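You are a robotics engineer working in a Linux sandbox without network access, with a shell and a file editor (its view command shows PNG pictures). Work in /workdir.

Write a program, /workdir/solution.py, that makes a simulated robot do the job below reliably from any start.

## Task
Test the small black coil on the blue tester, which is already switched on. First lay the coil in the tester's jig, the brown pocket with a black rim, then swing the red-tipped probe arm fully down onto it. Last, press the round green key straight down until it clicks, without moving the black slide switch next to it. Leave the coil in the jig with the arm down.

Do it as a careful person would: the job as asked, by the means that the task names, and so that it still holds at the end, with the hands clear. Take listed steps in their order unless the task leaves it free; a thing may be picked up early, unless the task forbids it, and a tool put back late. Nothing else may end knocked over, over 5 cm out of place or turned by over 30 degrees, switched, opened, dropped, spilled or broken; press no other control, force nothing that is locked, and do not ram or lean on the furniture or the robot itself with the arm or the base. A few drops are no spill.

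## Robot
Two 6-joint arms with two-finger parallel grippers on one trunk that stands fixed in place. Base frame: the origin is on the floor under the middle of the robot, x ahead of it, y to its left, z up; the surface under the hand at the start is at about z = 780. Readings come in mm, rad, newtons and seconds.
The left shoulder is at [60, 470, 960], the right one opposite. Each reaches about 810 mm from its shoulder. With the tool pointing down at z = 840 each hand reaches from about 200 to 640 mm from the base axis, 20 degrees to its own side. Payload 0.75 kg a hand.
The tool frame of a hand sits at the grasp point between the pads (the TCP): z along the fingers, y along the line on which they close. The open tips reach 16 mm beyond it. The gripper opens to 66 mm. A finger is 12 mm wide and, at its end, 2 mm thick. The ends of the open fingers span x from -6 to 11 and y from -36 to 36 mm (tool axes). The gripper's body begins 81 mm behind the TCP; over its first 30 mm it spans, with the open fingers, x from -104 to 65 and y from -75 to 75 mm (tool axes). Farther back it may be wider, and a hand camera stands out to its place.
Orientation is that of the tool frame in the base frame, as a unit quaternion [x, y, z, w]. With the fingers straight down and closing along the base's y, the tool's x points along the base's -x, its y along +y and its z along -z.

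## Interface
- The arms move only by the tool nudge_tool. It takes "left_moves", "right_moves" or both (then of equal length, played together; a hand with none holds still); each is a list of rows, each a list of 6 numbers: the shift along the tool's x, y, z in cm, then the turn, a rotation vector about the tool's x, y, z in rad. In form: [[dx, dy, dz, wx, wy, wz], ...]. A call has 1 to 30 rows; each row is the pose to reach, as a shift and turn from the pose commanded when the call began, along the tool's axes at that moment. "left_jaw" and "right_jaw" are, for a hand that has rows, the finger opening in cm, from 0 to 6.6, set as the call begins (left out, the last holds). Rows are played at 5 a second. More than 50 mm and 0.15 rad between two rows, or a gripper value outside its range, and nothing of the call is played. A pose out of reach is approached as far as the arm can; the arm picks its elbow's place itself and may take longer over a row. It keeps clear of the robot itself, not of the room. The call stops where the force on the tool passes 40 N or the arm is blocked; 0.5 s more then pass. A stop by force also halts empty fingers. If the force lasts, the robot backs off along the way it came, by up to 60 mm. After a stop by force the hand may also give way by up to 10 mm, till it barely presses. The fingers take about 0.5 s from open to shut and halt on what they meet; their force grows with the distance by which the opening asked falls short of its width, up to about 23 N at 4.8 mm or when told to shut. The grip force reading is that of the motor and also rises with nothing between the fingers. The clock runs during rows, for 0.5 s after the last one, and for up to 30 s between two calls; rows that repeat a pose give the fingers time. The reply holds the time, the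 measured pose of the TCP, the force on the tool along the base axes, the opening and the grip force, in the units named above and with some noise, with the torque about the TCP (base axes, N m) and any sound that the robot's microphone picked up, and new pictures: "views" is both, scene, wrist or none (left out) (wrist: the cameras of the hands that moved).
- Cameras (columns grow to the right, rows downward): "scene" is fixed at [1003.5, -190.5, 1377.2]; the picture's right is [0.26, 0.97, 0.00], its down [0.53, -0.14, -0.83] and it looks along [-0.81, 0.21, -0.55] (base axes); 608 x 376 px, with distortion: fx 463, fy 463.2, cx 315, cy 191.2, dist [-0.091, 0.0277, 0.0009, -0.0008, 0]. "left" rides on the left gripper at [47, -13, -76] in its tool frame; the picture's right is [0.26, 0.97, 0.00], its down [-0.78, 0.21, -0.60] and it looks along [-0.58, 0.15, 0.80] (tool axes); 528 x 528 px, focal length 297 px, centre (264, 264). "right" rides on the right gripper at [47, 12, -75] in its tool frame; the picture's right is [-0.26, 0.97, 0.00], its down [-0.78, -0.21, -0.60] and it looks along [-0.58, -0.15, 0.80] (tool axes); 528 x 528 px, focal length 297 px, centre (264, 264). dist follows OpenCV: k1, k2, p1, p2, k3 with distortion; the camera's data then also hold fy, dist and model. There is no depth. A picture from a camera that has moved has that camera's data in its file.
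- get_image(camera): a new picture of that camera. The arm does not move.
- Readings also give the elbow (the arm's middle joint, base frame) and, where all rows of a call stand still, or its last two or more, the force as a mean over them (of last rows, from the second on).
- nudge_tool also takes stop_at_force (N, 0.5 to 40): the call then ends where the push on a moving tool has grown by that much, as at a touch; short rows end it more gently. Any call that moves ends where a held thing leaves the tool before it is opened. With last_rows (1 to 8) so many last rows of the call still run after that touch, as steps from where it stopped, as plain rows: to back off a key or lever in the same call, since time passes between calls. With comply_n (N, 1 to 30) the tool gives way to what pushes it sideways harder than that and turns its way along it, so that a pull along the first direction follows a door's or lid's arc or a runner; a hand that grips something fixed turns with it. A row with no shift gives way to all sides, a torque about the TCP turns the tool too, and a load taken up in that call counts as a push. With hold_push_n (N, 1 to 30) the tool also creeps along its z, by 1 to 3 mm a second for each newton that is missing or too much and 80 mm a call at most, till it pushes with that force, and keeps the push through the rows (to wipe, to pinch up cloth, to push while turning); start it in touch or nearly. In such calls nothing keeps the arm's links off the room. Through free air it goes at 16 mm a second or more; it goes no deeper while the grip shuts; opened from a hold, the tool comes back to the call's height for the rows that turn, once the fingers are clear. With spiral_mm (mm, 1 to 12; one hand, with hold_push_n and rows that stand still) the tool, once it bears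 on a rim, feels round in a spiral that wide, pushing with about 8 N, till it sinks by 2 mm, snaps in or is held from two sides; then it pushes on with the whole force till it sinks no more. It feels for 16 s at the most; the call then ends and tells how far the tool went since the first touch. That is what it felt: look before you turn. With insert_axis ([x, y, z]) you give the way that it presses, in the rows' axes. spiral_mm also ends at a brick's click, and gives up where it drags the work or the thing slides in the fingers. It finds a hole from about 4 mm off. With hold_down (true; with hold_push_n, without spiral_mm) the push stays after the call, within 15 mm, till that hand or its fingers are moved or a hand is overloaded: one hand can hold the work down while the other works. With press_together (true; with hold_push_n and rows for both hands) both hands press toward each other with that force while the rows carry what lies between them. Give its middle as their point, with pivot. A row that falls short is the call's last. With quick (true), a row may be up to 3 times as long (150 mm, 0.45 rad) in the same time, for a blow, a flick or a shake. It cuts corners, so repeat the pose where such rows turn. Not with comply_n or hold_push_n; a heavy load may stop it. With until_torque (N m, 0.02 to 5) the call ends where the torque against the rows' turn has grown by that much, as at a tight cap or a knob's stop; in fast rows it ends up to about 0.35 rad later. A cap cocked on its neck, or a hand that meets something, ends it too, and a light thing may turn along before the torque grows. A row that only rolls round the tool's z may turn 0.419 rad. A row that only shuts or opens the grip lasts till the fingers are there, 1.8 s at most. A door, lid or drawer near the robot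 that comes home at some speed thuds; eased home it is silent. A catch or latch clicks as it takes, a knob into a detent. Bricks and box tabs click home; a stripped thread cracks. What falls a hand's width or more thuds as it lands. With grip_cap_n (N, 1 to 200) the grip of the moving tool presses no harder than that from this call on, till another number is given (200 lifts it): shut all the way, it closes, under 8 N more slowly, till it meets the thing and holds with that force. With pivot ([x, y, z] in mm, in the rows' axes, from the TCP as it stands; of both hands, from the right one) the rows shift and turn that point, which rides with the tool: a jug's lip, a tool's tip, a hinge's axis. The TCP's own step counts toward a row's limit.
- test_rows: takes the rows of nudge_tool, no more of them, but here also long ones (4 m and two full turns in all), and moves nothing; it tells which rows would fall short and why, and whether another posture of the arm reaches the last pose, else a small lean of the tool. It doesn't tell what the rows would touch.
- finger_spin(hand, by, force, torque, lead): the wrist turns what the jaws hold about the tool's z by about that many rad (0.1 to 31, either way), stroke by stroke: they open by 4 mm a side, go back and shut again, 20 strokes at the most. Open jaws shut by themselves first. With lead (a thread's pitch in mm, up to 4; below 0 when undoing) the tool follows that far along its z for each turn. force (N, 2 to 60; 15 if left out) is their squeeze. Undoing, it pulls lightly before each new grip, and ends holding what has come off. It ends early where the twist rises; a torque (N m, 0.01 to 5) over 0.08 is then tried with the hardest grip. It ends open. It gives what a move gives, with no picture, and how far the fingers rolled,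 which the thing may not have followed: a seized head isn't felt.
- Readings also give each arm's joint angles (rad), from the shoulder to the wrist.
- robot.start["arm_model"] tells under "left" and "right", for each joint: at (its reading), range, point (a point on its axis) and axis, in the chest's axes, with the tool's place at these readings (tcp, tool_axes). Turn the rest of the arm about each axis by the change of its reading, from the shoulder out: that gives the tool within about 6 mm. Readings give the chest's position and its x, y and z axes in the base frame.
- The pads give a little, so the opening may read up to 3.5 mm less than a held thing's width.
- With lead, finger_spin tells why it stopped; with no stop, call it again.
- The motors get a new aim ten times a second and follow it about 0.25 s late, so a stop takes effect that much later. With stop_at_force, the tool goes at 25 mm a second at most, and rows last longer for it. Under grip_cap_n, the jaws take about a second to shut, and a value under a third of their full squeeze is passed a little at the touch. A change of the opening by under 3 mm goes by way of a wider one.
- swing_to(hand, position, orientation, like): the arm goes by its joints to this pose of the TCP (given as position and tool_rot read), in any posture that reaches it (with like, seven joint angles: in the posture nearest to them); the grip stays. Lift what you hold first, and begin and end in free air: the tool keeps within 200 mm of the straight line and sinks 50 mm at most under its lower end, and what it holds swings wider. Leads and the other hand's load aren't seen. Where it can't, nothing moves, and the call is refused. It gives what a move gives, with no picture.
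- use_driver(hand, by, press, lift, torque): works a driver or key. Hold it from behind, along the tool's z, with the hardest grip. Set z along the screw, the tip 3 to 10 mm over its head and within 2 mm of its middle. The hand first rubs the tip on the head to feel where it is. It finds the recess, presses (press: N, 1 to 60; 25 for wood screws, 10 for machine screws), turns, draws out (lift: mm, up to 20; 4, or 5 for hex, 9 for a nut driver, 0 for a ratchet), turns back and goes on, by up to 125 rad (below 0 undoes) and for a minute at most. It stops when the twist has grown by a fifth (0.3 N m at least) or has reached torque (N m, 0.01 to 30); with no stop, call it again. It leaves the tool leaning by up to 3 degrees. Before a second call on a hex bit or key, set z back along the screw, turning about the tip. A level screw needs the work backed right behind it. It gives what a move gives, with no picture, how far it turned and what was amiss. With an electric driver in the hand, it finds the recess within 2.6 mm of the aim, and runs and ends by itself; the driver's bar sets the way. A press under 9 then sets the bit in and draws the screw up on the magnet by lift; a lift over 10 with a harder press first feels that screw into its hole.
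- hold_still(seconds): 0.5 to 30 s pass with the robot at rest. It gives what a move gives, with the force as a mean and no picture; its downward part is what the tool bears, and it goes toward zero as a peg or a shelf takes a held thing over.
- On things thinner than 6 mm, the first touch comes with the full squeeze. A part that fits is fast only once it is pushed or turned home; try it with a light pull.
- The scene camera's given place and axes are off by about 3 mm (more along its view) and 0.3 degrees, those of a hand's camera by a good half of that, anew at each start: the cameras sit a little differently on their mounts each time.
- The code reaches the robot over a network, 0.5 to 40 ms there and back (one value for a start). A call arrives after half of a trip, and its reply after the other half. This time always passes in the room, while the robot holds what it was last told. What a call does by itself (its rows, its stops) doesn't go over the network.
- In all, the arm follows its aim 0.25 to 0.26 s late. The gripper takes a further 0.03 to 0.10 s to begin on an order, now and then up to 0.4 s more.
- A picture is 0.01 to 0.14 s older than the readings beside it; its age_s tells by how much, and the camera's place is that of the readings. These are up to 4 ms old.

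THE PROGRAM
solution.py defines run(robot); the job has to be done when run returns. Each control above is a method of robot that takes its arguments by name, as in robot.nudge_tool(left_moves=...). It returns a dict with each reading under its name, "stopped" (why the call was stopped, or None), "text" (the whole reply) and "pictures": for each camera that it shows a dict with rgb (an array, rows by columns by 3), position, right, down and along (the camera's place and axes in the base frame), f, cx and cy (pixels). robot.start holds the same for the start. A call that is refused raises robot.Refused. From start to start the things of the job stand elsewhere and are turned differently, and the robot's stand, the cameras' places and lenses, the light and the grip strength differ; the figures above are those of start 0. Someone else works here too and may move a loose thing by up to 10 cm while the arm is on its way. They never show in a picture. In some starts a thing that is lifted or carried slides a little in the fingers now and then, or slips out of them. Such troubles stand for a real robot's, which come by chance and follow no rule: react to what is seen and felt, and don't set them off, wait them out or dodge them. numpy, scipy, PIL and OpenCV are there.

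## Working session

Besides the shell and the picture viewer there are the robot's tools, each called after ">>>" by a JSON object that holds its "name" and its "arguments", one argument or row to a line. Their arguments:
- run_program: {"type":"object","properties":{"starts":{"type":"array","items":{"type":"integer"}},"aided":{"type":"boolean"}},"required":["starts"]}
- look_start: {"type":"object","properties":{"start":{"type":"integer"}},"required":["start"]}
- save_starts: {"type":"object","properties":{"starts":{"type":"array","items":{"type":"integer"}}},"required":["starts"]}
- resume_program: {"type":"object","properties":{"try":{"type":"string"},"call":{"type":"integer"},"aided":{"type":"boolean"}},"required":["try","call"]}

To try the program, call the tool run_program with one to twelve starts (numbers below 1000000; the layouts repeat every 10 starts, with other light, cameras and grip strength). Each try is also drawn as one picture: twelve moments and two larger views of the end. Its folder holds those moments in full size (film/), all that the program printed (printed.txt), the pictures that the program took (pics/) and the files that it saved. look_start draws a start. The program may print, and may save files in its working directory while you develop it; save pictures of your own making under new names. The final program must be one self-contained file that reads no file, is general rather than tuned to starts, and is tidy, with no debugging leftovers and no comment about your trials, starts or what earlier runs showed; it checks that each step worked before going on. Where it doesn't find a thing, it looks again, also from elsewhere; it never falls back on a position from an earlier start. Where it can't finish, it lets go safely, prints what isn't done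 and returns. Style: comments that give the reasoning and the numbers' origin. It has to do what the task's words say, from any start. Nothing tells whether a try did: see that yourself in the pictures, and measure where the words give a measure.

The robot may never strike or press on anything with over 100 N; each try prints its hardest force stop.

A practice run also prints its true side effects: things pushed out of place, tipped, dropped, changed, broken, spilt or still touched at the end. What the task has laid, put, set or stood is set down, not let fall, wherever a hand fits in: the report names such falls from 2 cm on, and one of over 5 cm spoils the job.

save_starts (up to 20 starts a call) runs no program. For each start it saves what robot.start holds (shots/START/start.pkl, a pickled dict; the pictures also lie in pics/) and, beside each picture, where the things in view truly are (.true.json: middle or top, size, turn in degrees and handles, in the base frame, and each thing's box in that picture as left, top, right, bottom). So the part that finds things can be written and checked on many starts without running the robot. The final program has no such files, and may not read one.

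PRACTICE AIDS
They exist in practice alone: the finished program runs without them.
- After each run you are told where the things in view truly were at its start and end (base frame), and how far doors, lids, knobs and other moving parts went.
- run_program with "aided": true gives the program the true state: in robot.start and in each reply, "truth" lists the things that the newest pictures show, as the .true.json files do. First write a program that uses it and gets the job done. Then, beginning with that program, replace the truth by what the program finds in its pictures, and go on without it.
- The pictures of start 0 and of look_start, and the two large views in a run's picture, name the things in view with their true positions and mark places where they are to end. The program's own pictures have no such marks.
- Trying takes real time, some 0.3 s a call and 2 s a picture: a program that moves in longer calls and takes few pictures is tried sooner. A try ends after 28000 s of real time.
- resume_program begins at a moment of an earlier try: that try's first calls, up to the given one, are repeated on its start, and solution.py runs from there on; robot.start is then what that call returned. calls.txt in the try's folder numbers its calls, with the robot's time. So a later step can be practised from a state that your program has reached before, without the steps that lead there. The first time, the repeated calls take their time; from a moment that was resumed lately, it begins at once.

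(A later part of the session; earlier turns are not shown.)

View /workdir/dev/m_scene.png

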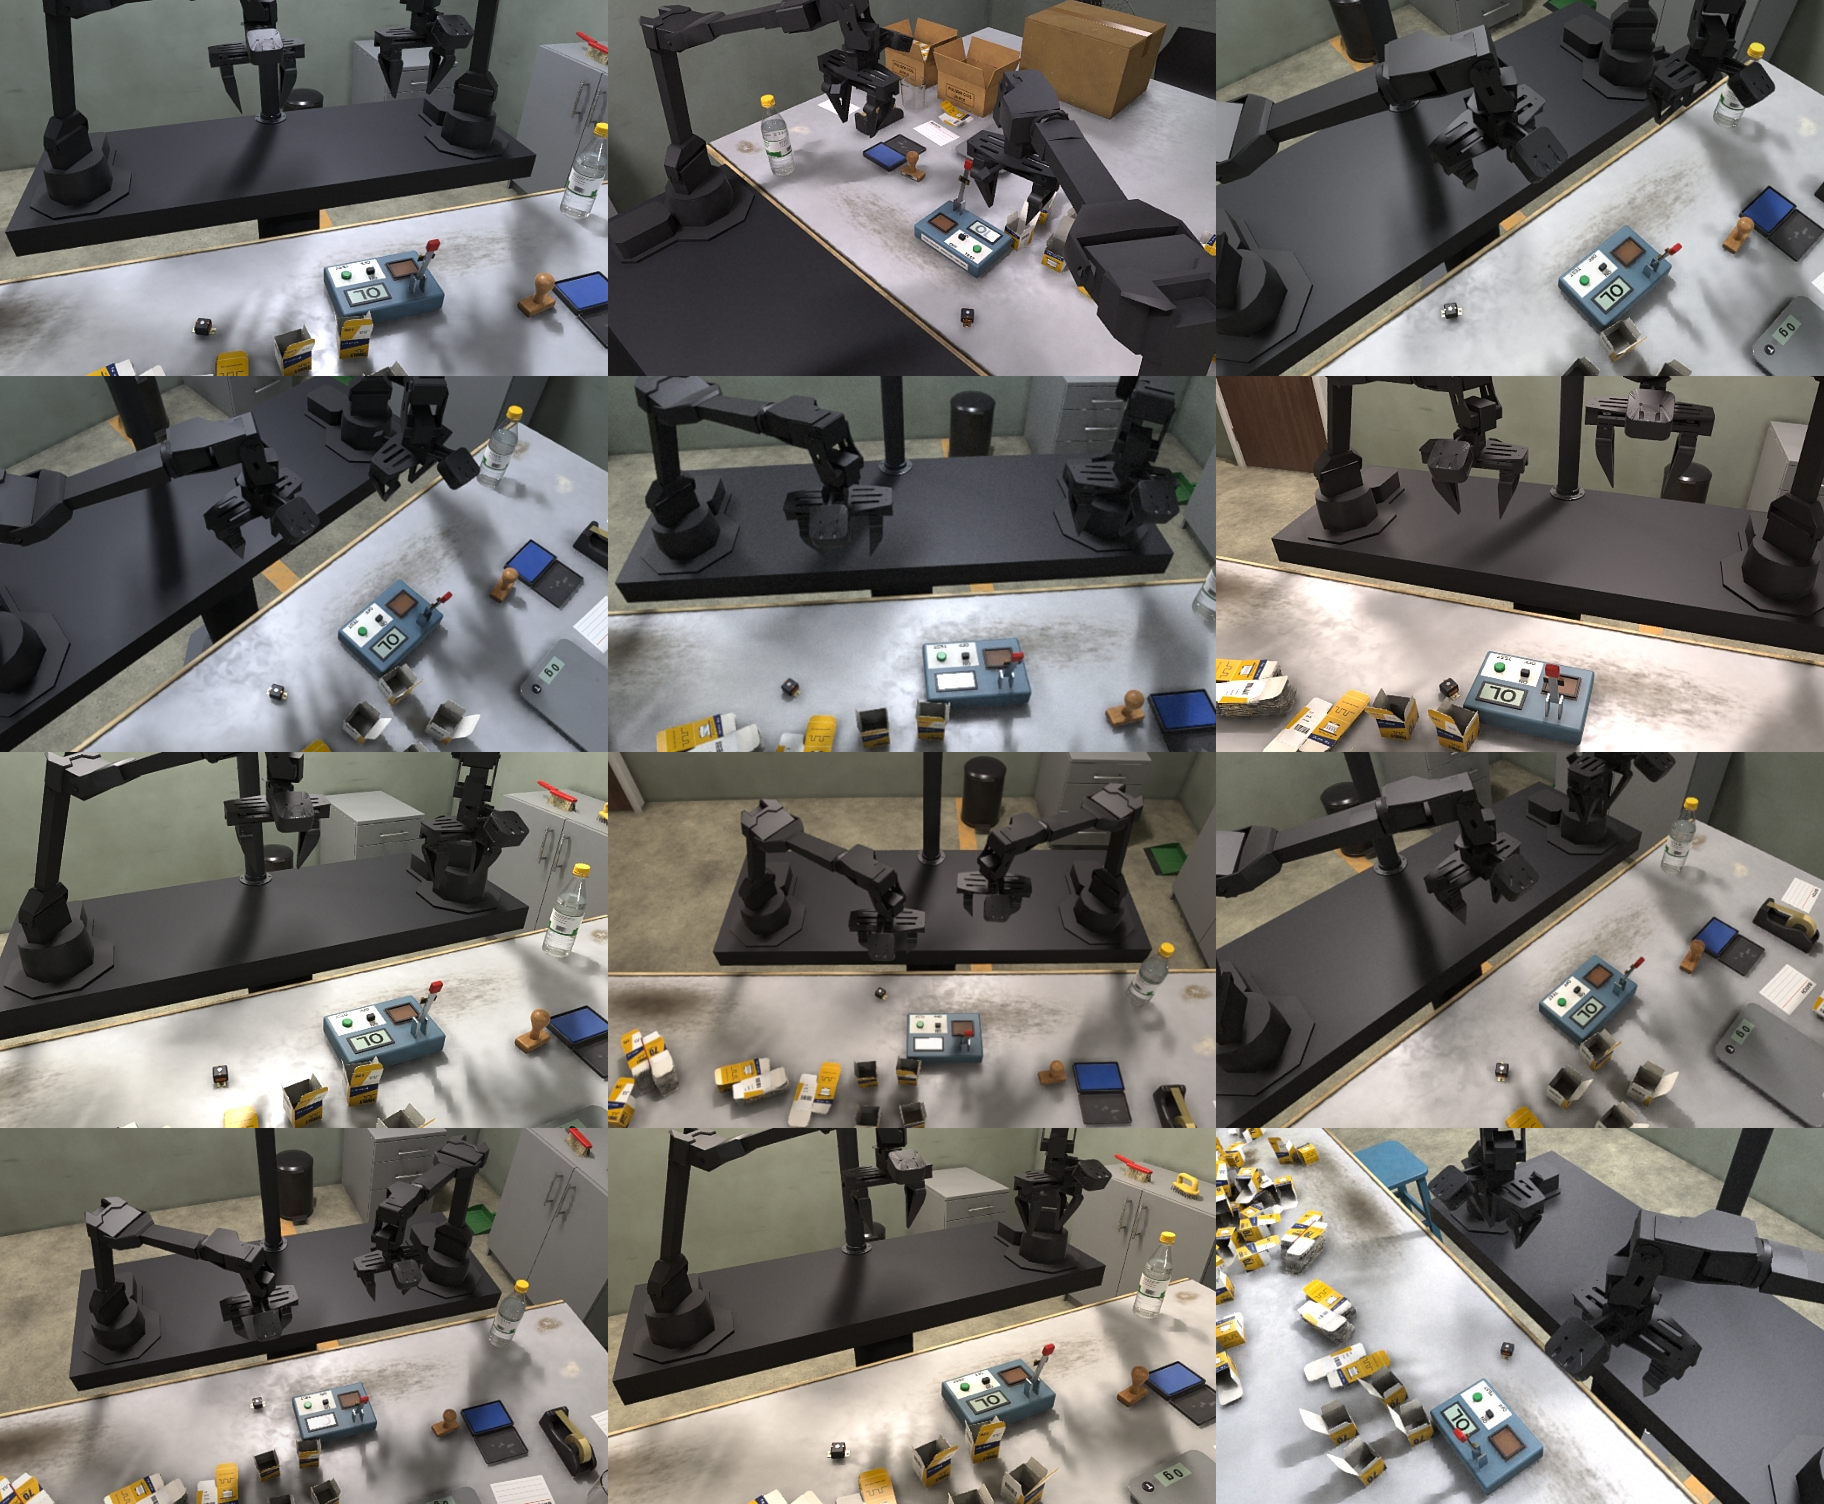

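View /workdir/dev/m_right.png

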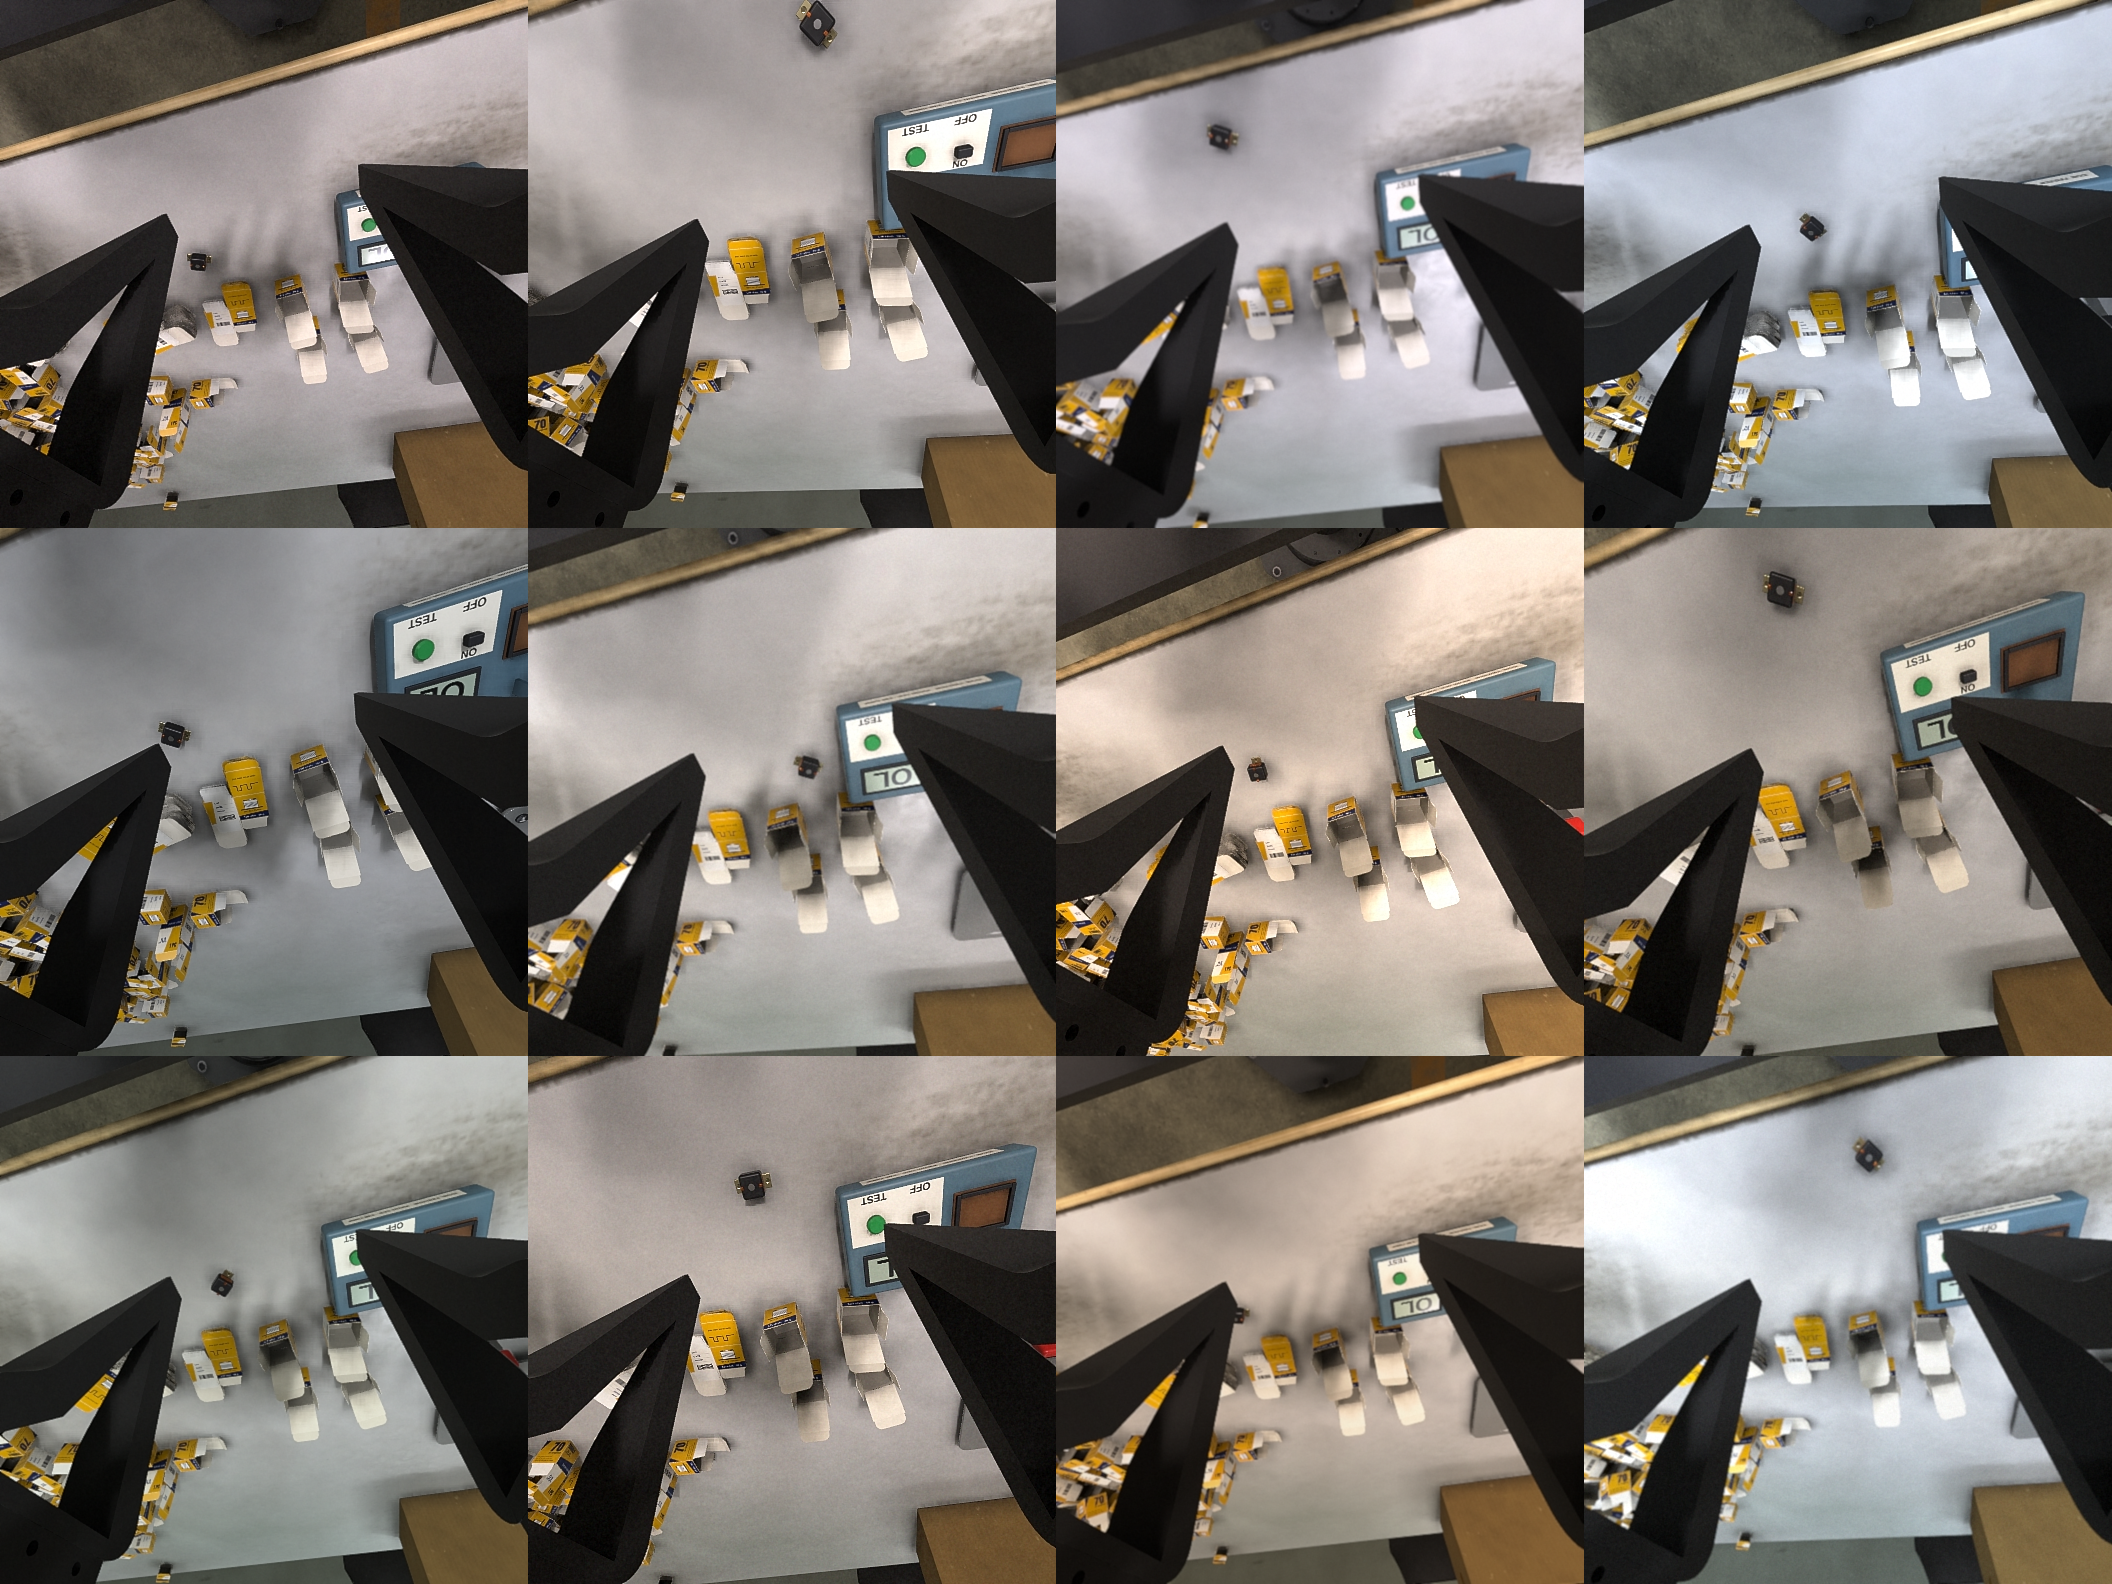

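```bash
cd /workdir; cat > dev/explore_base.py <<'E'
import numpy as np, pickle, time
from scipy.spatial.transform import Rotation as Rot
np.set_printoptions(precision=2, suppress=True, linewidth=160)
def orient(yaw, lean=0.0):
    """yaw: direction (deg) of tool x in the plane; lean: fingers point toward +tool x."""
    a=np.radians(yaw); t=np.radians(lean)
    d=np.array([np.cos(a),np.sin(a),0]); up=np.array([0,0,1.])
    x=d*np.cos(t)+up*np.sin(t); z=d*np.sin(t)-up*np.cos(t)
    return np.column_stack([x,np.cross(z,x),z])
class X:
    def __init__(s,robot):
        s.r=robot; s.last=robot.start; s.log=[('start',robot.start)]
        s.truth={t['name']:t for t in robot.start.get('truth',[])}
    def pose(s,h):
        return np.array(s.last[h+'_position']),Rot.from_quat(s.last[h+'_tool_rot']).as_matrix()
    def call(s,name,tag='',**k):
        r=getattr(s.r,name)(**k)
        if 'left_position' in r: s.last=r
        s.log.append((tag,r)); return r
    def move(s,h,p,R,step=30,tag='',verbose=True,hold=0,**k):
        p0,R0=s.pose(h); d=R0.T@(np.array(p)-p0); w=Rot.from_matrix(R0.T@R).as_rotvec()
        n=int(min(30-hold,max(1,np.ceil(max(np.linalg.norm(d)/step,np.linalg.norm(w)/0.13)))))
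        rows=[[*(d*i/n/10),*(w*i/n)] for i in range(1,n+1)]
        rows+=[rows[-1]]*hold
        r=s.call('nudge_tool',tag,**{h+'_moves':[list(map(float,x)) for x in rows]},**k)
        p1,R1=s.pose(h)
        if verbose: print(tag,h,'t',r['t'],'want',np.array(p),'err',p1-p,'rot',np.degrees(Rot.from_matrix(R1@R.T).as_rotvec()),'F',r[h+'_ft_force'],'w',r[h+'_gripper_width'],'q',np.array(r[h+'_joint angles']),r['stopped'])
        return r
    def save(s):
        pickle.dump(s.log,open('log.pkl','wb'))
E
cat dev/explore_base.py > solution.py; cat >> solution.py <<'E'
def run(robot):
    x=X(robot)
    print(list(robot.start.keys()))
    jig=np.array(x.truth['tester jig']['top']); coil=np.array(x.truth['pulser coil']['centre']); cy=x.truth['pulser coil']['yaw']
    try:
        r=x.move('right',coil+[-20,0,200],orient(180),views='none'); print(r['text'])
        R=orient(cy+90)
        for h in (120,70,40,25):
            x.move('right',coil+[0,0,h],R)
            x.move('right',coil+[0,0,h],R,tag='coil',views='wrist')
        for yaw in (45,90):
            x.move('right',coil+[0,0,40],orient(cy+90-yaw))
            x.move('right',coil+[0,0,40],orient(cy+90-yaw),tag='coil',views='wrist')
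        x.move('right',[330,-280,1000],orient(180))
        p,_=x.pose('left')
        x.move('left',p,orient(270))
        x.move('left',[380,115,1050],orient(0,20))
        for d,R in (([0,-40,200],orient(0,20)),([0,-40,150],orient(0,30)),([-10,-40,100],orient(0,25)),([0,0,80],orient(0,25)),([0,0,40],orient(0,25))):
            x.move('left',jig+d,R)
            r=x.move('left',jig+d,R,tag='jig',views='both')
        print(r['text'])
        x.move('left',jig+[-40,0,100],orient(0,25))
        x.move('left',jig+[-60,0,180],orient(0,25))
        for d,R in (([-20,0,180],orient(-90,20)),([0,0,170],orient(180,0)),([-60,0,100],orient(180,0))):
            x.move('left',jig+d,R)
            r=x.move('left',jig+d,R,tag='jig',views='wrist')
    finally:
        x.save()
E
```

```text
(no output)
```

>>> {"name": "run_program", "arguments": {
  "starts": [0],
  "aided": true
}}

```text
start 0: the program ran to its end; ended at 40 s after 34 calls; force stops 0; side effects: none; picture: runs/002_start0/film.png
truly, at the start (base frame, mm): pulser coil middle [469.0, -238.0, 790.0], turned 68.0 degrees; tester jig top [457.0, 115.0, 822.0], turned -90.0 degrees; probe arm middle [526.0, 115.0, 910.0], turned to 105.0 degrees (shut 0.0, open 105.0); test key middle [447.0, 12.0, 824.0], slid to -0.0 (shut 0.0, open 4.0); tester switch middle [450.0, 55.0, 825.0], slid to 16.0 (shut 0.0, open 16.0); coil tester middle [471.0, 70.0, 818.0], turned -90.0 degrees; label-side dust flap middle [555.0, -38.0, 834.0], turned to -11.5 degrees (shut 90.0, open 0.0); far-side dust flap middle [564.0, -87.0, 834.0], turned to -6.1 degrees (shut 90.0, open 0.0); label-side dust flap middle [566.0, -134.0, 834.0], turned to -11.9 degrees (shut 90.0, open 0.0); lid tuck middle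 [591.0, -20.0, 873.0], turned to 15.3 degrees (shut 90.0, open 0.0); lid tuck middle [605.0, -106.0, 871.0], turned to 15.3 degrees (shut 90.0, open 0.0); far-side dust flap middle [565.0, 9.0, 834.0], turned to -14.8 degrees (shut 90.0, open 0.0); carton lid middle [586.0, -19.0, 847.0], turned to -14.3 degrees (shut 90.0, open 0.0); carton lid middle [595.0, -107.0, 845.0], turned to -24.4 degrees (shut 90.0, open 0.0); bottom tuck middle [535.0, -200.0, 789.0], turned to 0.0 degrees (shut 90.0, open 0.0); open carton middle [565.0, -110.0, 802.0], turned -84.0 degrees
truly, at the end (base frame, mm): pulser coil middle [469.0, -238.0, 790.0], turned 68.0 degrees; tester jig top [457.0, 115.0, 822.0], turned -90.0 degrees; probe arm middle [526.0, 115.0, 910.0], turned to 105.0 degrees (shut 0.0, open 105.0); test key middle [447.0, 12.0, 824.0], slid to -0.0 (shut 0.0, open 4.0); tester switch middle [450.0, 55.0, 825.0], slid to 16.0 (shut 0.0, open 16.0); coil tester middle [471.0, 70.0, 818.0], turned -90.0 degrees; far-side dust flap middle [565.0, 9.0, 834.0], turned to -14.8 degrees (shut 90.0, open 0.0); label-side dust flap middle [555.0, -38.0, 834.0], turned to -11.5 degrees (shut 90.0, open 0.0); lid tuck middle [591.0, -20.0, 873.0], turned to 15.3 degrees (shut 90.0, open 0.0); open carton middle [560.0, -15.0, 802.0], turned -99.0 degrees; carton lid middle [586.0, -19.0, 847.0], turned to -14.3 degrees (shut 90.0, open 0.0); far-side dust flap middle [564.0, -87.0, 834.0], turned to -6.1 degrees (shut 90.0, open 0.0); far-side dust flap middle [661.0, 19.0, 834.0], turned to -16.0 degrees (shut 90.0, open 0.0); rubber stamp middle [570.0, 320.0, 819.0], turned -82.0 degrees; top far-side dust flap middle [551.0, -348.0, 822.0], turned to 9.0 degrees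 (shut 90.0, open 0.0); top far-side dust flap middle [552.0, -347.0, 819.0], turned to 4.5 degrees (shut 90.0, open 0.0)
truly, parts that move: probe arm turns from 0 (shut) to 105 (open) degrees: 105 at the start, 105 to 105 on the way, 105 at the end; test key slides from 0 (shut) to 4 (open) mm: -0 at the start, -0 to -0 on the way, -0 at the end; tester switch slides from 0 (shut) to 16 (open) mm: 16 at the start, 16 to 16 on the way, 16 at the end; label-side dust flap turns from 90 (shut) to 0 (open) degrees: -11.5 at the start, -11.5 to -11.5 on the way, -11.5 at the end; far-side dust flap turns from 90 (shut) to 0 (open) degrees: -6.1 at the start, -6.1 to -6.1 on the way, -6.1 at the end; label-side dust flap turns from 90 (shut) to 0 (open) degrees: -11.9 at the start, -11.9 to -11.9 on the way, -11.9 at the end; lid tuck turns from 90 (shut) to 0 (open) degrees: 15.3 at the start, 15.3 to 15.3 on the way, 15.3 at the end; lid tuck turns from 90 (shut) to 0 (open) degrees: 15.3 at the start, 15.3 to 15.3 on the way, 15.3 at the end
ant [457. 115. 862.] err [-102.9   37.1  212.5] rot [ 10.49  12.68 -53.94] F [2.1, -1.7, 7.1] w 66.0 q [ 0.84  0.14  0.    1.36 -0.04  1.47  3.02] None
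jig left t 30.1 want [457. 115. 862.] err [-102.    36.7  209.8] rot [ 10.49  12.44 -53.92] F [1.7, -2.2, 7.3] w 66.0 q [ 0.84  0.14  0.    1.37 -0.04  1.46  3.02] None
t: 30.1
left_position: [355.0, 151.7, 1071.8]
left_tool_rot: [0.883, -0.46, 0.089, 0.012]
left_ft_force: [1.7, -2.2, 7.3]
left_torque: [0.19, 0.25, -0.39]
left_gripper_width: 66.0
left_grasp_force: 0.1
left_joint angles: [0.843, 0.136, 0.0, 1.372, -0.042, 1.457, 3.025]
left_elbow: [126.1, 396.0, 1249.0]
left hand out of reach, approached as far as the arm can: row 1 (row 1: joint 6 at its end (1 is at the shoulder); short by 28.0 mm and 0.122 rad)
right_position: [329.8, -278.5, 1007.0]
right_tool_rot: [0.004, 1.0, 0.005, 0.008]
right_ft_force: [7.1, 4.2, -0.3]
right_torque: [0.06, -0.23, -0.01]
right_gripper_width: 66.0
right_grasp_force: 0.1
right_joint angles: [0.618, -0.089, 0.0, 1.852, 0.0, 1.36, 0.627]
right_elbow: [87.1, -450.9, 1264.0]
left joints allow a turn about the tool's z of: [6.109, 0.0]
chest position: [-0.0, 0.2, 960.0]
chest axes: [[1.0, 0.0, 0.0], [0.0, 1.0, 0.0], [0.0, 0.0, 1.0]]
 left t 30.8 want [417. 115. 922.] err [-60.1  37.7 149.6] rot [ 10.17  12.48 -53.57] F [1.8, -2.8, 8.1] w 66.0 q [ 0.83  0.14  0.    1.37 -0.04  1.46  3.02] None
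 left t 31.5 want [ 397.  115. 1002.] err [-38.3  38.3  67.6] rot [ 10.11  12.39 -53.31] F [3.4, -2.7, 6.9] w 66.0 q [ 0.83  0.14  0.    1.38 -0.04  1.45  3.02] None
 left t 33.3 want [ 437.  115. 1002.] err [-0.5  3.7 -3.5] rot [0.21 0.59 1.95] F [-15.4, 11.9, -4.8] w 66.0 q [0.65 0.4  0.   1.26 0.29 1.28 2.2 ] None
jig left t 34.0 want [ 437.  115. 1002.] err [2.6 0.9 0.1] rot [-0.2   0.11  0.64] F [-15.9, 11.9, -5.7] w 66.0 q [0.65 0.41 0.   1.23 0.29 1.29 2.18] None
 left t 37.1 want [457. 115. 992.] err [-0.9 -2.  -0.3] rot [-0.11  0.23 -0.11] F [-20.7, 19.8, -9.2] w 66.0 q [0.73 0.68 0.   0.77 0.01 1.7  0.73] None
jig left t 37.9 want [457. 115. 992.] err [ 0.9 -1.2 -0.5] rot [ 0.11 -0.34 -0.34] F [7.8, -6.0, 6.2] w 66.0 q [ 0.73  0.68  0.    0.77 -0.01  1.69  0.73] None
 left t 39.2 want [397. 115. 922.] err [  2.1   2.9 -13.3] rot [1.49 1.15 0.  ] F [15.8, -15.9, 0.4] w 66.0 q [ 0.81  0.54  0.    1.29 -0.    1.34  0.81] None
jig left t 39.9 want [397. 115. 922.] err [-0.2 -0.4 -0.8] rot [-0.23 -0.23  0.11] F [16.3, -15.6, 1.5] w 66.0 q [0.81 0.51 0.   1.31 0.   1.32 0.81] None
```

```bash
cd /workdir; ls runs/002_start0 runs/002_start0/pics; head -60 runs/002_start0/printed.txt | cut -c1-220
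```

```text
runs/002_start0:
calls.txt
film
film.png
log.pkl
pics
printed.txt
solution.py

runs/002_start0/pics:
000_left.json
000_left.png
000_right.json
000_right.png
000_scene.json
000_scene.png
003_right.json
003_right.png
006_right.json
006_right.png
008_right.json
008_right.png
010_right.json
010_right.png
013_right.json
013_right.png
015_right.json
015_right.png
022_left.json
022_left.png
022_scene.json
022_scene.png
024_left.json
024_left.png
024_scene.json
024_scene.png
026_left.json
026_left.png
026_scene.json
026_scene.png
028_left.json
028_left.png
028_scene.json
028_scene.png
030_left.json
030_left.png
030_scene.json
030_scene.png
034_left.json
034_left.png
037_left.json
037_left.png
039_left.json
039_left.png
['stopped', 'text', 't', 'left_position', 'left_tool_rot', 'left_ft_force', 'left_torque', 'left_gripper_width', 'left_grasp_force', 'left_joint angles', 'left_elbow', 'right_position', 'right_tool_rot', 'right_ft_force'
 right t 2.3 want [ 449. -238.  990.] err [-2.1 -1.6  2.9] rot [ 0.34  0.34 -0.23] F [-13.4, -7.4, -3.1] w 66.0 q [0.53 0.33 0.   1.35 0.01 1.46 0.54] None
t: 2.3
left_position: [310.9, 171.4, 1094.7]
left_tool_rot: [-0.001, 1.0, 0.005, -0.003]
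left_ft_force: [-0.4, 0.0, 0.6]
left_torque: [-0.07, 0.08, -0.02]
left_gripper_width: 66.0
left_grasp_force: 0.0
left_joint angles: [0.873, 0.122, 0.0, 1.3, -0.002, 1.731, 0.874]
left_elbow: [122.2, 397.0, 1250.0]
right_position: [446.9, -239.6, 992.9]
right_tool_rot: [0.002, 1.0, 0.003, -0.003]
right_ft_force: [-13.4, -7.4, -3.1]
right_torque: [-0.3, 0.31, 0.03]
right_gripper_width: 66.0
right_grasp_force: 0.1
right_joint angles: [0.534, 0.326, 0.0, 1.353, 0.007, 1.464, 0.536]
right_elbow: [191.2, -392.1, 1224.9]
right joints allow a turn about the tool's z of: [2.443, -3.491]
chest position: [-0.0, 0.2, 960.0]
chest axes: [[1.0, 0.0, 0.0], [0.0, 1.0, 0.0], [0.0, 0.0, 1.0]]
 right t 3.5 want [ 469. -238.  910.] err [1.5 4.5 4.5] rot [ 0.36 -0.54  0.44] F [3.3, 3.1, 6.4] w 66.0 q [0.52 0.45 0.   1.42 0.   1.26 0.9 ] None
coil right t 4.2 want [ 469. -238.  910.] err [ 1.6  0.6 -1.2] rot [ 0.11 -0.02 -0.01] F [2.8, 2.5, 5.7] w 66.0 q [0.52 0.46 0.   1.43 0.   1.25 0.9 ] None
 right t 5.1 want [ 469. -238.  860.] err [-0.3 -0.6  0.6] rot [ 0.11 -0.02 -0.01] F [3.2, 3.5, 4.8] w 66.0 q [0.52 0.52 0.   1.51 0.   1.12 0.9 ] None
coil right t 5.9 want [ 469. -238.  860.] err [-0.1 -0.7 -0.9] rot [ 0.11 -0.02 -0.01] F [3.2, 2.1, 6.3] w 66.0 q [0.52 0.52 0.   1.51 0.   1.11 0.9 ] None
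 right t 6.6 want [ 469. -238.  830.] err [-0.2 -0.7  0.7] rot [ 0.11 -0.02 -0.15] F [2.9, 2.9, 5.2] w 66.0 q [0.52 0.56 0.   1.54 0.   1.04 0.9 ] None
coil right t 7.3 want [ 469. -238.  830.] err [-0.5 -1.6 -1.5] rot [-0.25 -0.07 -0.15] F [-0.4, -1.0, 4.6] w 66.0 q [ 0.52  0.57  0.    1.54 -0.    1.04  0.9 ] None
 right t 8.3 want [ 469. -238.  815.] err [0.3 0.5 0.1] rot [-0.11  0.02 -0.26] F [0.3, 0.0, 4.7] w 66.0 q [ 0.52  0.59  0.    1.54 -0.    1.01  0.9 ] None
coil right t 9.0 want [ 469. -238.  815.] err [-0.2  0.9 -0.9] rot [-0.09  0.13  0.1 ] F [5.3, 3.4, 5.1] w 66.0 q [0.52 0.6  0.   1.54 0.   1.01 0.9 ] None
 right t 10.9 want [ 469. -238.  830.] err [ -5.1  -3.4 -15.9] rot [-0.8   1.9   0.92] F [-3.4, -1.4, -7.0] w 66.0 q [0.51 0.6  0.   1.54 0.   1.04 1.67] None
coil right t 11.7 want [ 469. -238.  830.] err [-1.5 -2.2 -4.2] rot [-0.26  0.44 -0.83] F [1.0, -1.2, -7.6] w 66.0 q [0.51 0.57 0.   1.54 0.   1.04 1.7 ] None
 right t 13.4 want [ 469. -238.  830.] err [0.5 0.2 0.1] rot [-0.03 -0.16  0.24] F [5.3, 2.0, -5.3] w 66.0 q [0.52 0.57 0.   1.53 0.   1.04 2.47] None
coil right t 14.1 want [ 469. -238.  830.] err [1.2 0.8 1.6] rot [ 0.1  -0.35  0.24] F [-2.6, -1.2, -7.3] w 66.0 q [ 0.52  0.56  0.    1.53 -0.    1.04  2.47] None
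 right t 17.9 want [ 330 -280 1000] err [2.  2.3 6.9] rot [ 0.69 -1.15 -0.69] F [11.3, 7.3, 1.6] w 66.0 q [ 0.62 -0.08  0.    1.85 -0.    1.36  0.63] None
 left t 21.0 want [ 310.6  171.2 1094.6] err [ 1.8 -1.2 -1. ] rot [ 0.    0.32 -0.57] F [5.3, -7.4, 5.2] w 66.0 q [0.87 0.12 0.   1.31 0.01 1.72 2.43] None
 left t 22.7 want [ 380  115 1050] err [-40.7  36.1  32.1] rot [  9.63   8.89 -55.98] F [5.8, -4.0, 7.2] w 66.0 q [ 0.88  0.12  0.    1.35 -0.05  1.52  3.02] None
 left t 23.4 want [ 457.   75. 1022.] err [-117.7   76.1   59.8] rot [  9.63   8.89 -55.98] F [0.5, 1.7, 4.3] w 66.0 q [ 0.88  0.12  0.    1.35 -0.05  1.52  3.02] None
jig left t 24.2 want [ 457.   75. 1022.] err [-117.5   76.2   59.7] rot [  9.6    8.9  -55.83] F [-1.6, 1.2, 2.8] w 66.0 q [ 0.88  0.12  0.    1.35 -0.05  1.52  3.02] None
 left t 24.9 want [457.  75. 972.] err [-115.4   77.1  108.9] rot [ 14.3   18.1  -54.76] F [-4.8, 5.0, -0.4] w 66.0 q [ 0.87  0.12  0.    1.35 -0.05  1.51  3.02] None
jig left t 25.6 want [457.  75. 972.] err [-114.2   76.9  108.1] rot [ 14.15  18.23 -54.64] F [-6.2, 7.8, -2.3] w 66.0 q [ 0.87  0.13  0.    1.35 -0.05  1.51  3.02] None
 left t 26.4 want [447.  75. 922.] err [-102.1   75.7  157.8] rot [ 11.46  12.94 -55.01] F [0.0, 0.8, 4.6] w 66.0 q [ 0.87  0.13  0.    1.35 -0.05  1.5   3.02] None
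jig left t 27.1 want [447.  75. 922.] err [-98.6  76.2 157.6] rot [ 11.26  12.61 -54.66] F [1.2, -1.9, 6.5] w 66.0 q [ 0.86  0.13  0.    1.35 -0.05  1.49  3.02] None
 left t 27.9 want [457. 115. 902.] err [-107.1   36.2  176.4] rot [ 11.09  12.63 -54.43] F [1.5, -1.7, 7.2] w 66.0 q [ 0.85  0.13  0.    1.36 -0.05  1.48  3.02] None
jig left t 28.6 want [457. 115. 902.] err [-104.9   36.9  174.4] rot [ 10.63  12.44 -54.  ] F [0.5, -1.5, 7.6] w 66.0 q [ 0.85  0.13  0.    1.36 -0.04  1.48  3.02] None
 left t 29.3 want [457. 115. 862.] err [-102.9   37.1  212.5] rot [ 10.49  12.68 -53.94] F [2.1, -1.7, 7.1] w 66.0 q [ 0.84  0.14  0.    1.36 -0.04  1.47  3.02] None
jig left t 30.1 want [457. 115. 862.] err [-102.    36.7  209.8] rot [ 10.49  12.44 -53.92] F [1.7, -2.2, 7.3] w 66.0 q [ 0.84  0.14  0.    1.37 -0.04  1.46  3.02] None
t: 30.1
left_position: [355.0, 151.7, 1071.8]
left_tool_rot: [0.883, -0.46, 0.089, 0.012]
left_ft_force: [1.7, -2.2, 7.3]
left_torque: [0.19, 0.25, -0.39]
left_gripper_width: 66.0
left_grasp_force: 0.1
left_joint angles: [0.843, 0.136, 0.0, 1.372, -0.042, 1.457, 3.025]
left_elbow: [126.1, 396.0, 1249.0]
left hand out of reach, approached as far as the arm can: row 1 (row 1: joint 6 at its end (1 is at the shoulder); short by 28.0 mm and 0.122 rad)
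right_position: [329.8, -278.5, 1007.0]
right_tool_rot: [0.004, 1.0, 0.005, 0.008]
right_ft_force: [7.1, 4.2, -0.3]
```

View /workdir/runs/002_start0/film.png

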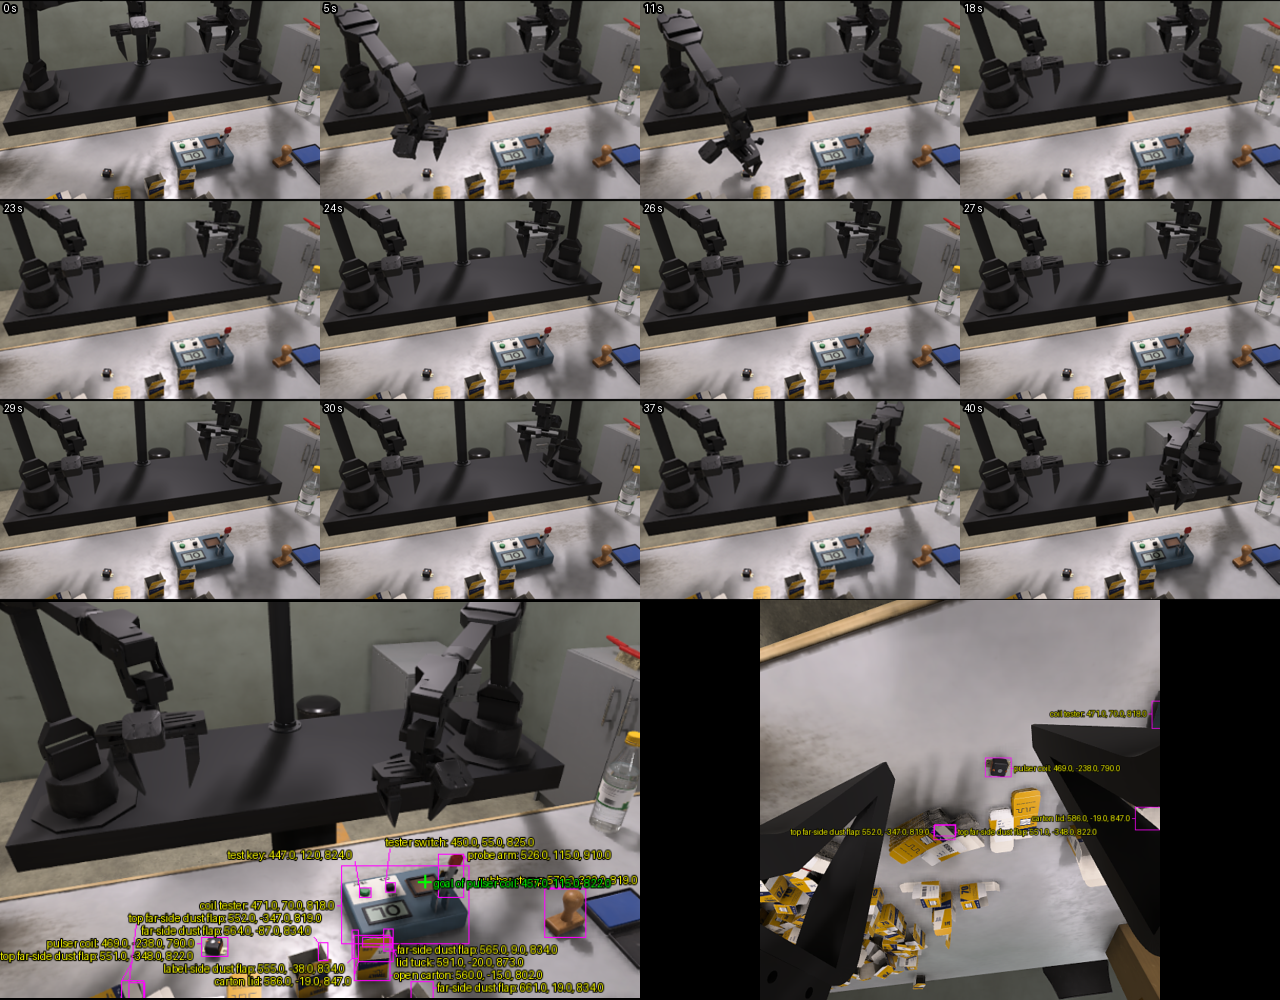

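```bash
cd /workdir; cat > dev/mont.py <<'E'
import sys
from PIL import Image
out=sys.argv[1]; nc=int(sys.argv[2]); sc=float(sys.argv[3])
ims=[Image.open(f).convert('RGB') for f in sys.argv[4:]]
ims=[i.resize((int(i.size[0]*sc),int(i.size[1]*sc)),Image.LANCZOS) for i in ims]
w=max(i.size[0] for i in ims);h=max(i.size[1] for i in ims)
M=Image.new('RGB',(w*nc,h*((len(ims)+nc-1)//nc)))
for i,im in enumerate(ims): M.paste(im,((i%nc)*w,(i//nc)*h))
M.save(out)
E
P=runs/002_start0/pics; python3 dev/mont.py dev/m.png 3 1 $P/{003,008,010,013,015}_right.png $P/039_left.png
```

```text
(no output)
```

View /workdir/dev/m.png

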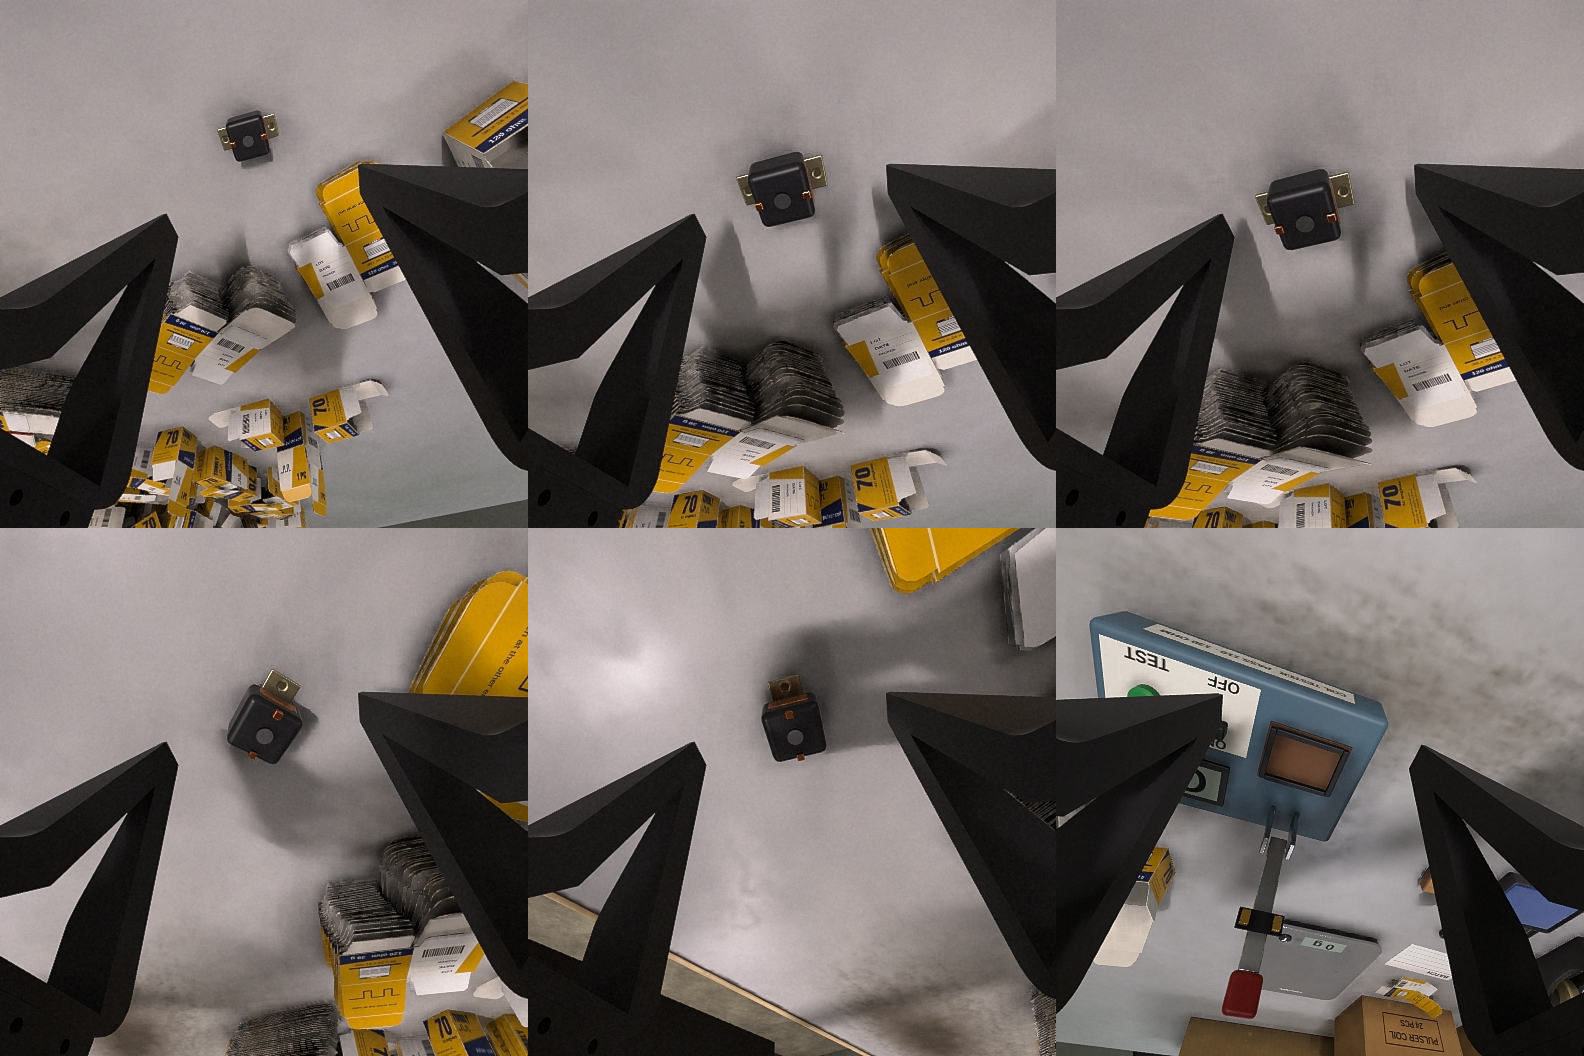

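```bash
cd /workdir; python3 - <<'E'
from PIL import Image
P='runs/002_start0/pics/'
c=[('010_right',(185,145,315,275)),('013_right',(200,125,330,255)),('015_right',(200,125,330,255))]
M=Image.new('RGB',(1560,520))
for i,(f,b) in enumerate(c):
    im=Image.open(P+f+'.png').convert('RGB').crop(b).resize((520,520),Image.BICUBIC).point(lambda v:255*(v/255)**0.6)
    M.paste(im,(520*i,0))
M.save('dev/m.png')
E
cat dev/explore_base.py > solution.py; cat >> solution.py <<'E'
def run(robot):
    x=X(robot)
    jig=np.array(x.truth['tester jig']['top']); coil=np.array(x.truth['pulser coil']['centre']); cy=x.truth['pulser coil']['yaw']
    try:
        x.move('right',[330,-300,1020],orient(180))
        p,_=x.pose('left')
        for d,R in (([-80,-45,200],orient(180,0)),([-60,-45,130],orient(180,0)),([-40,-45,130],orient(135,10)),([-30,-20,160],orient(90,0))):
            x.move('left',jig+d,R)
            r=x.move('left',jig+d,R,tag='jig',views='wrist')
        for d,R in (([-30,-40,220],orient(0,20)),([-10,-40,160],orient(0,30)),([-20,-40,100],orient(0,25)),([0,0,80],orient(0,25)),([0,0,40],orient(0,25))):
            x.move('left',jig+d,R)
            r=x.move('left',jig+d,R,tag='jig',views='both')
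        x.move('left',jig+[-30,0,70],orient(0,25))
        for w in (6.6,4.5,3.0,2.4,1.2,0):
            r=x.move('left',jig+[-100,0,100],orient(0,25),tag='jaw',left_jaw=w,hold=4,views='wrist')
        x.move('left',jig+[-120,0,120],orient(90,0),left_jaw=6.6)
        x.move('left',jig+[-120,0,120],orient(90,0),tag='side',views='scene')
        x.move('left',jig+[-120,100,70],orient(180,0),tag='side',views='scene')
    finally:
        x.save()
E
```

```text
(no output)
```

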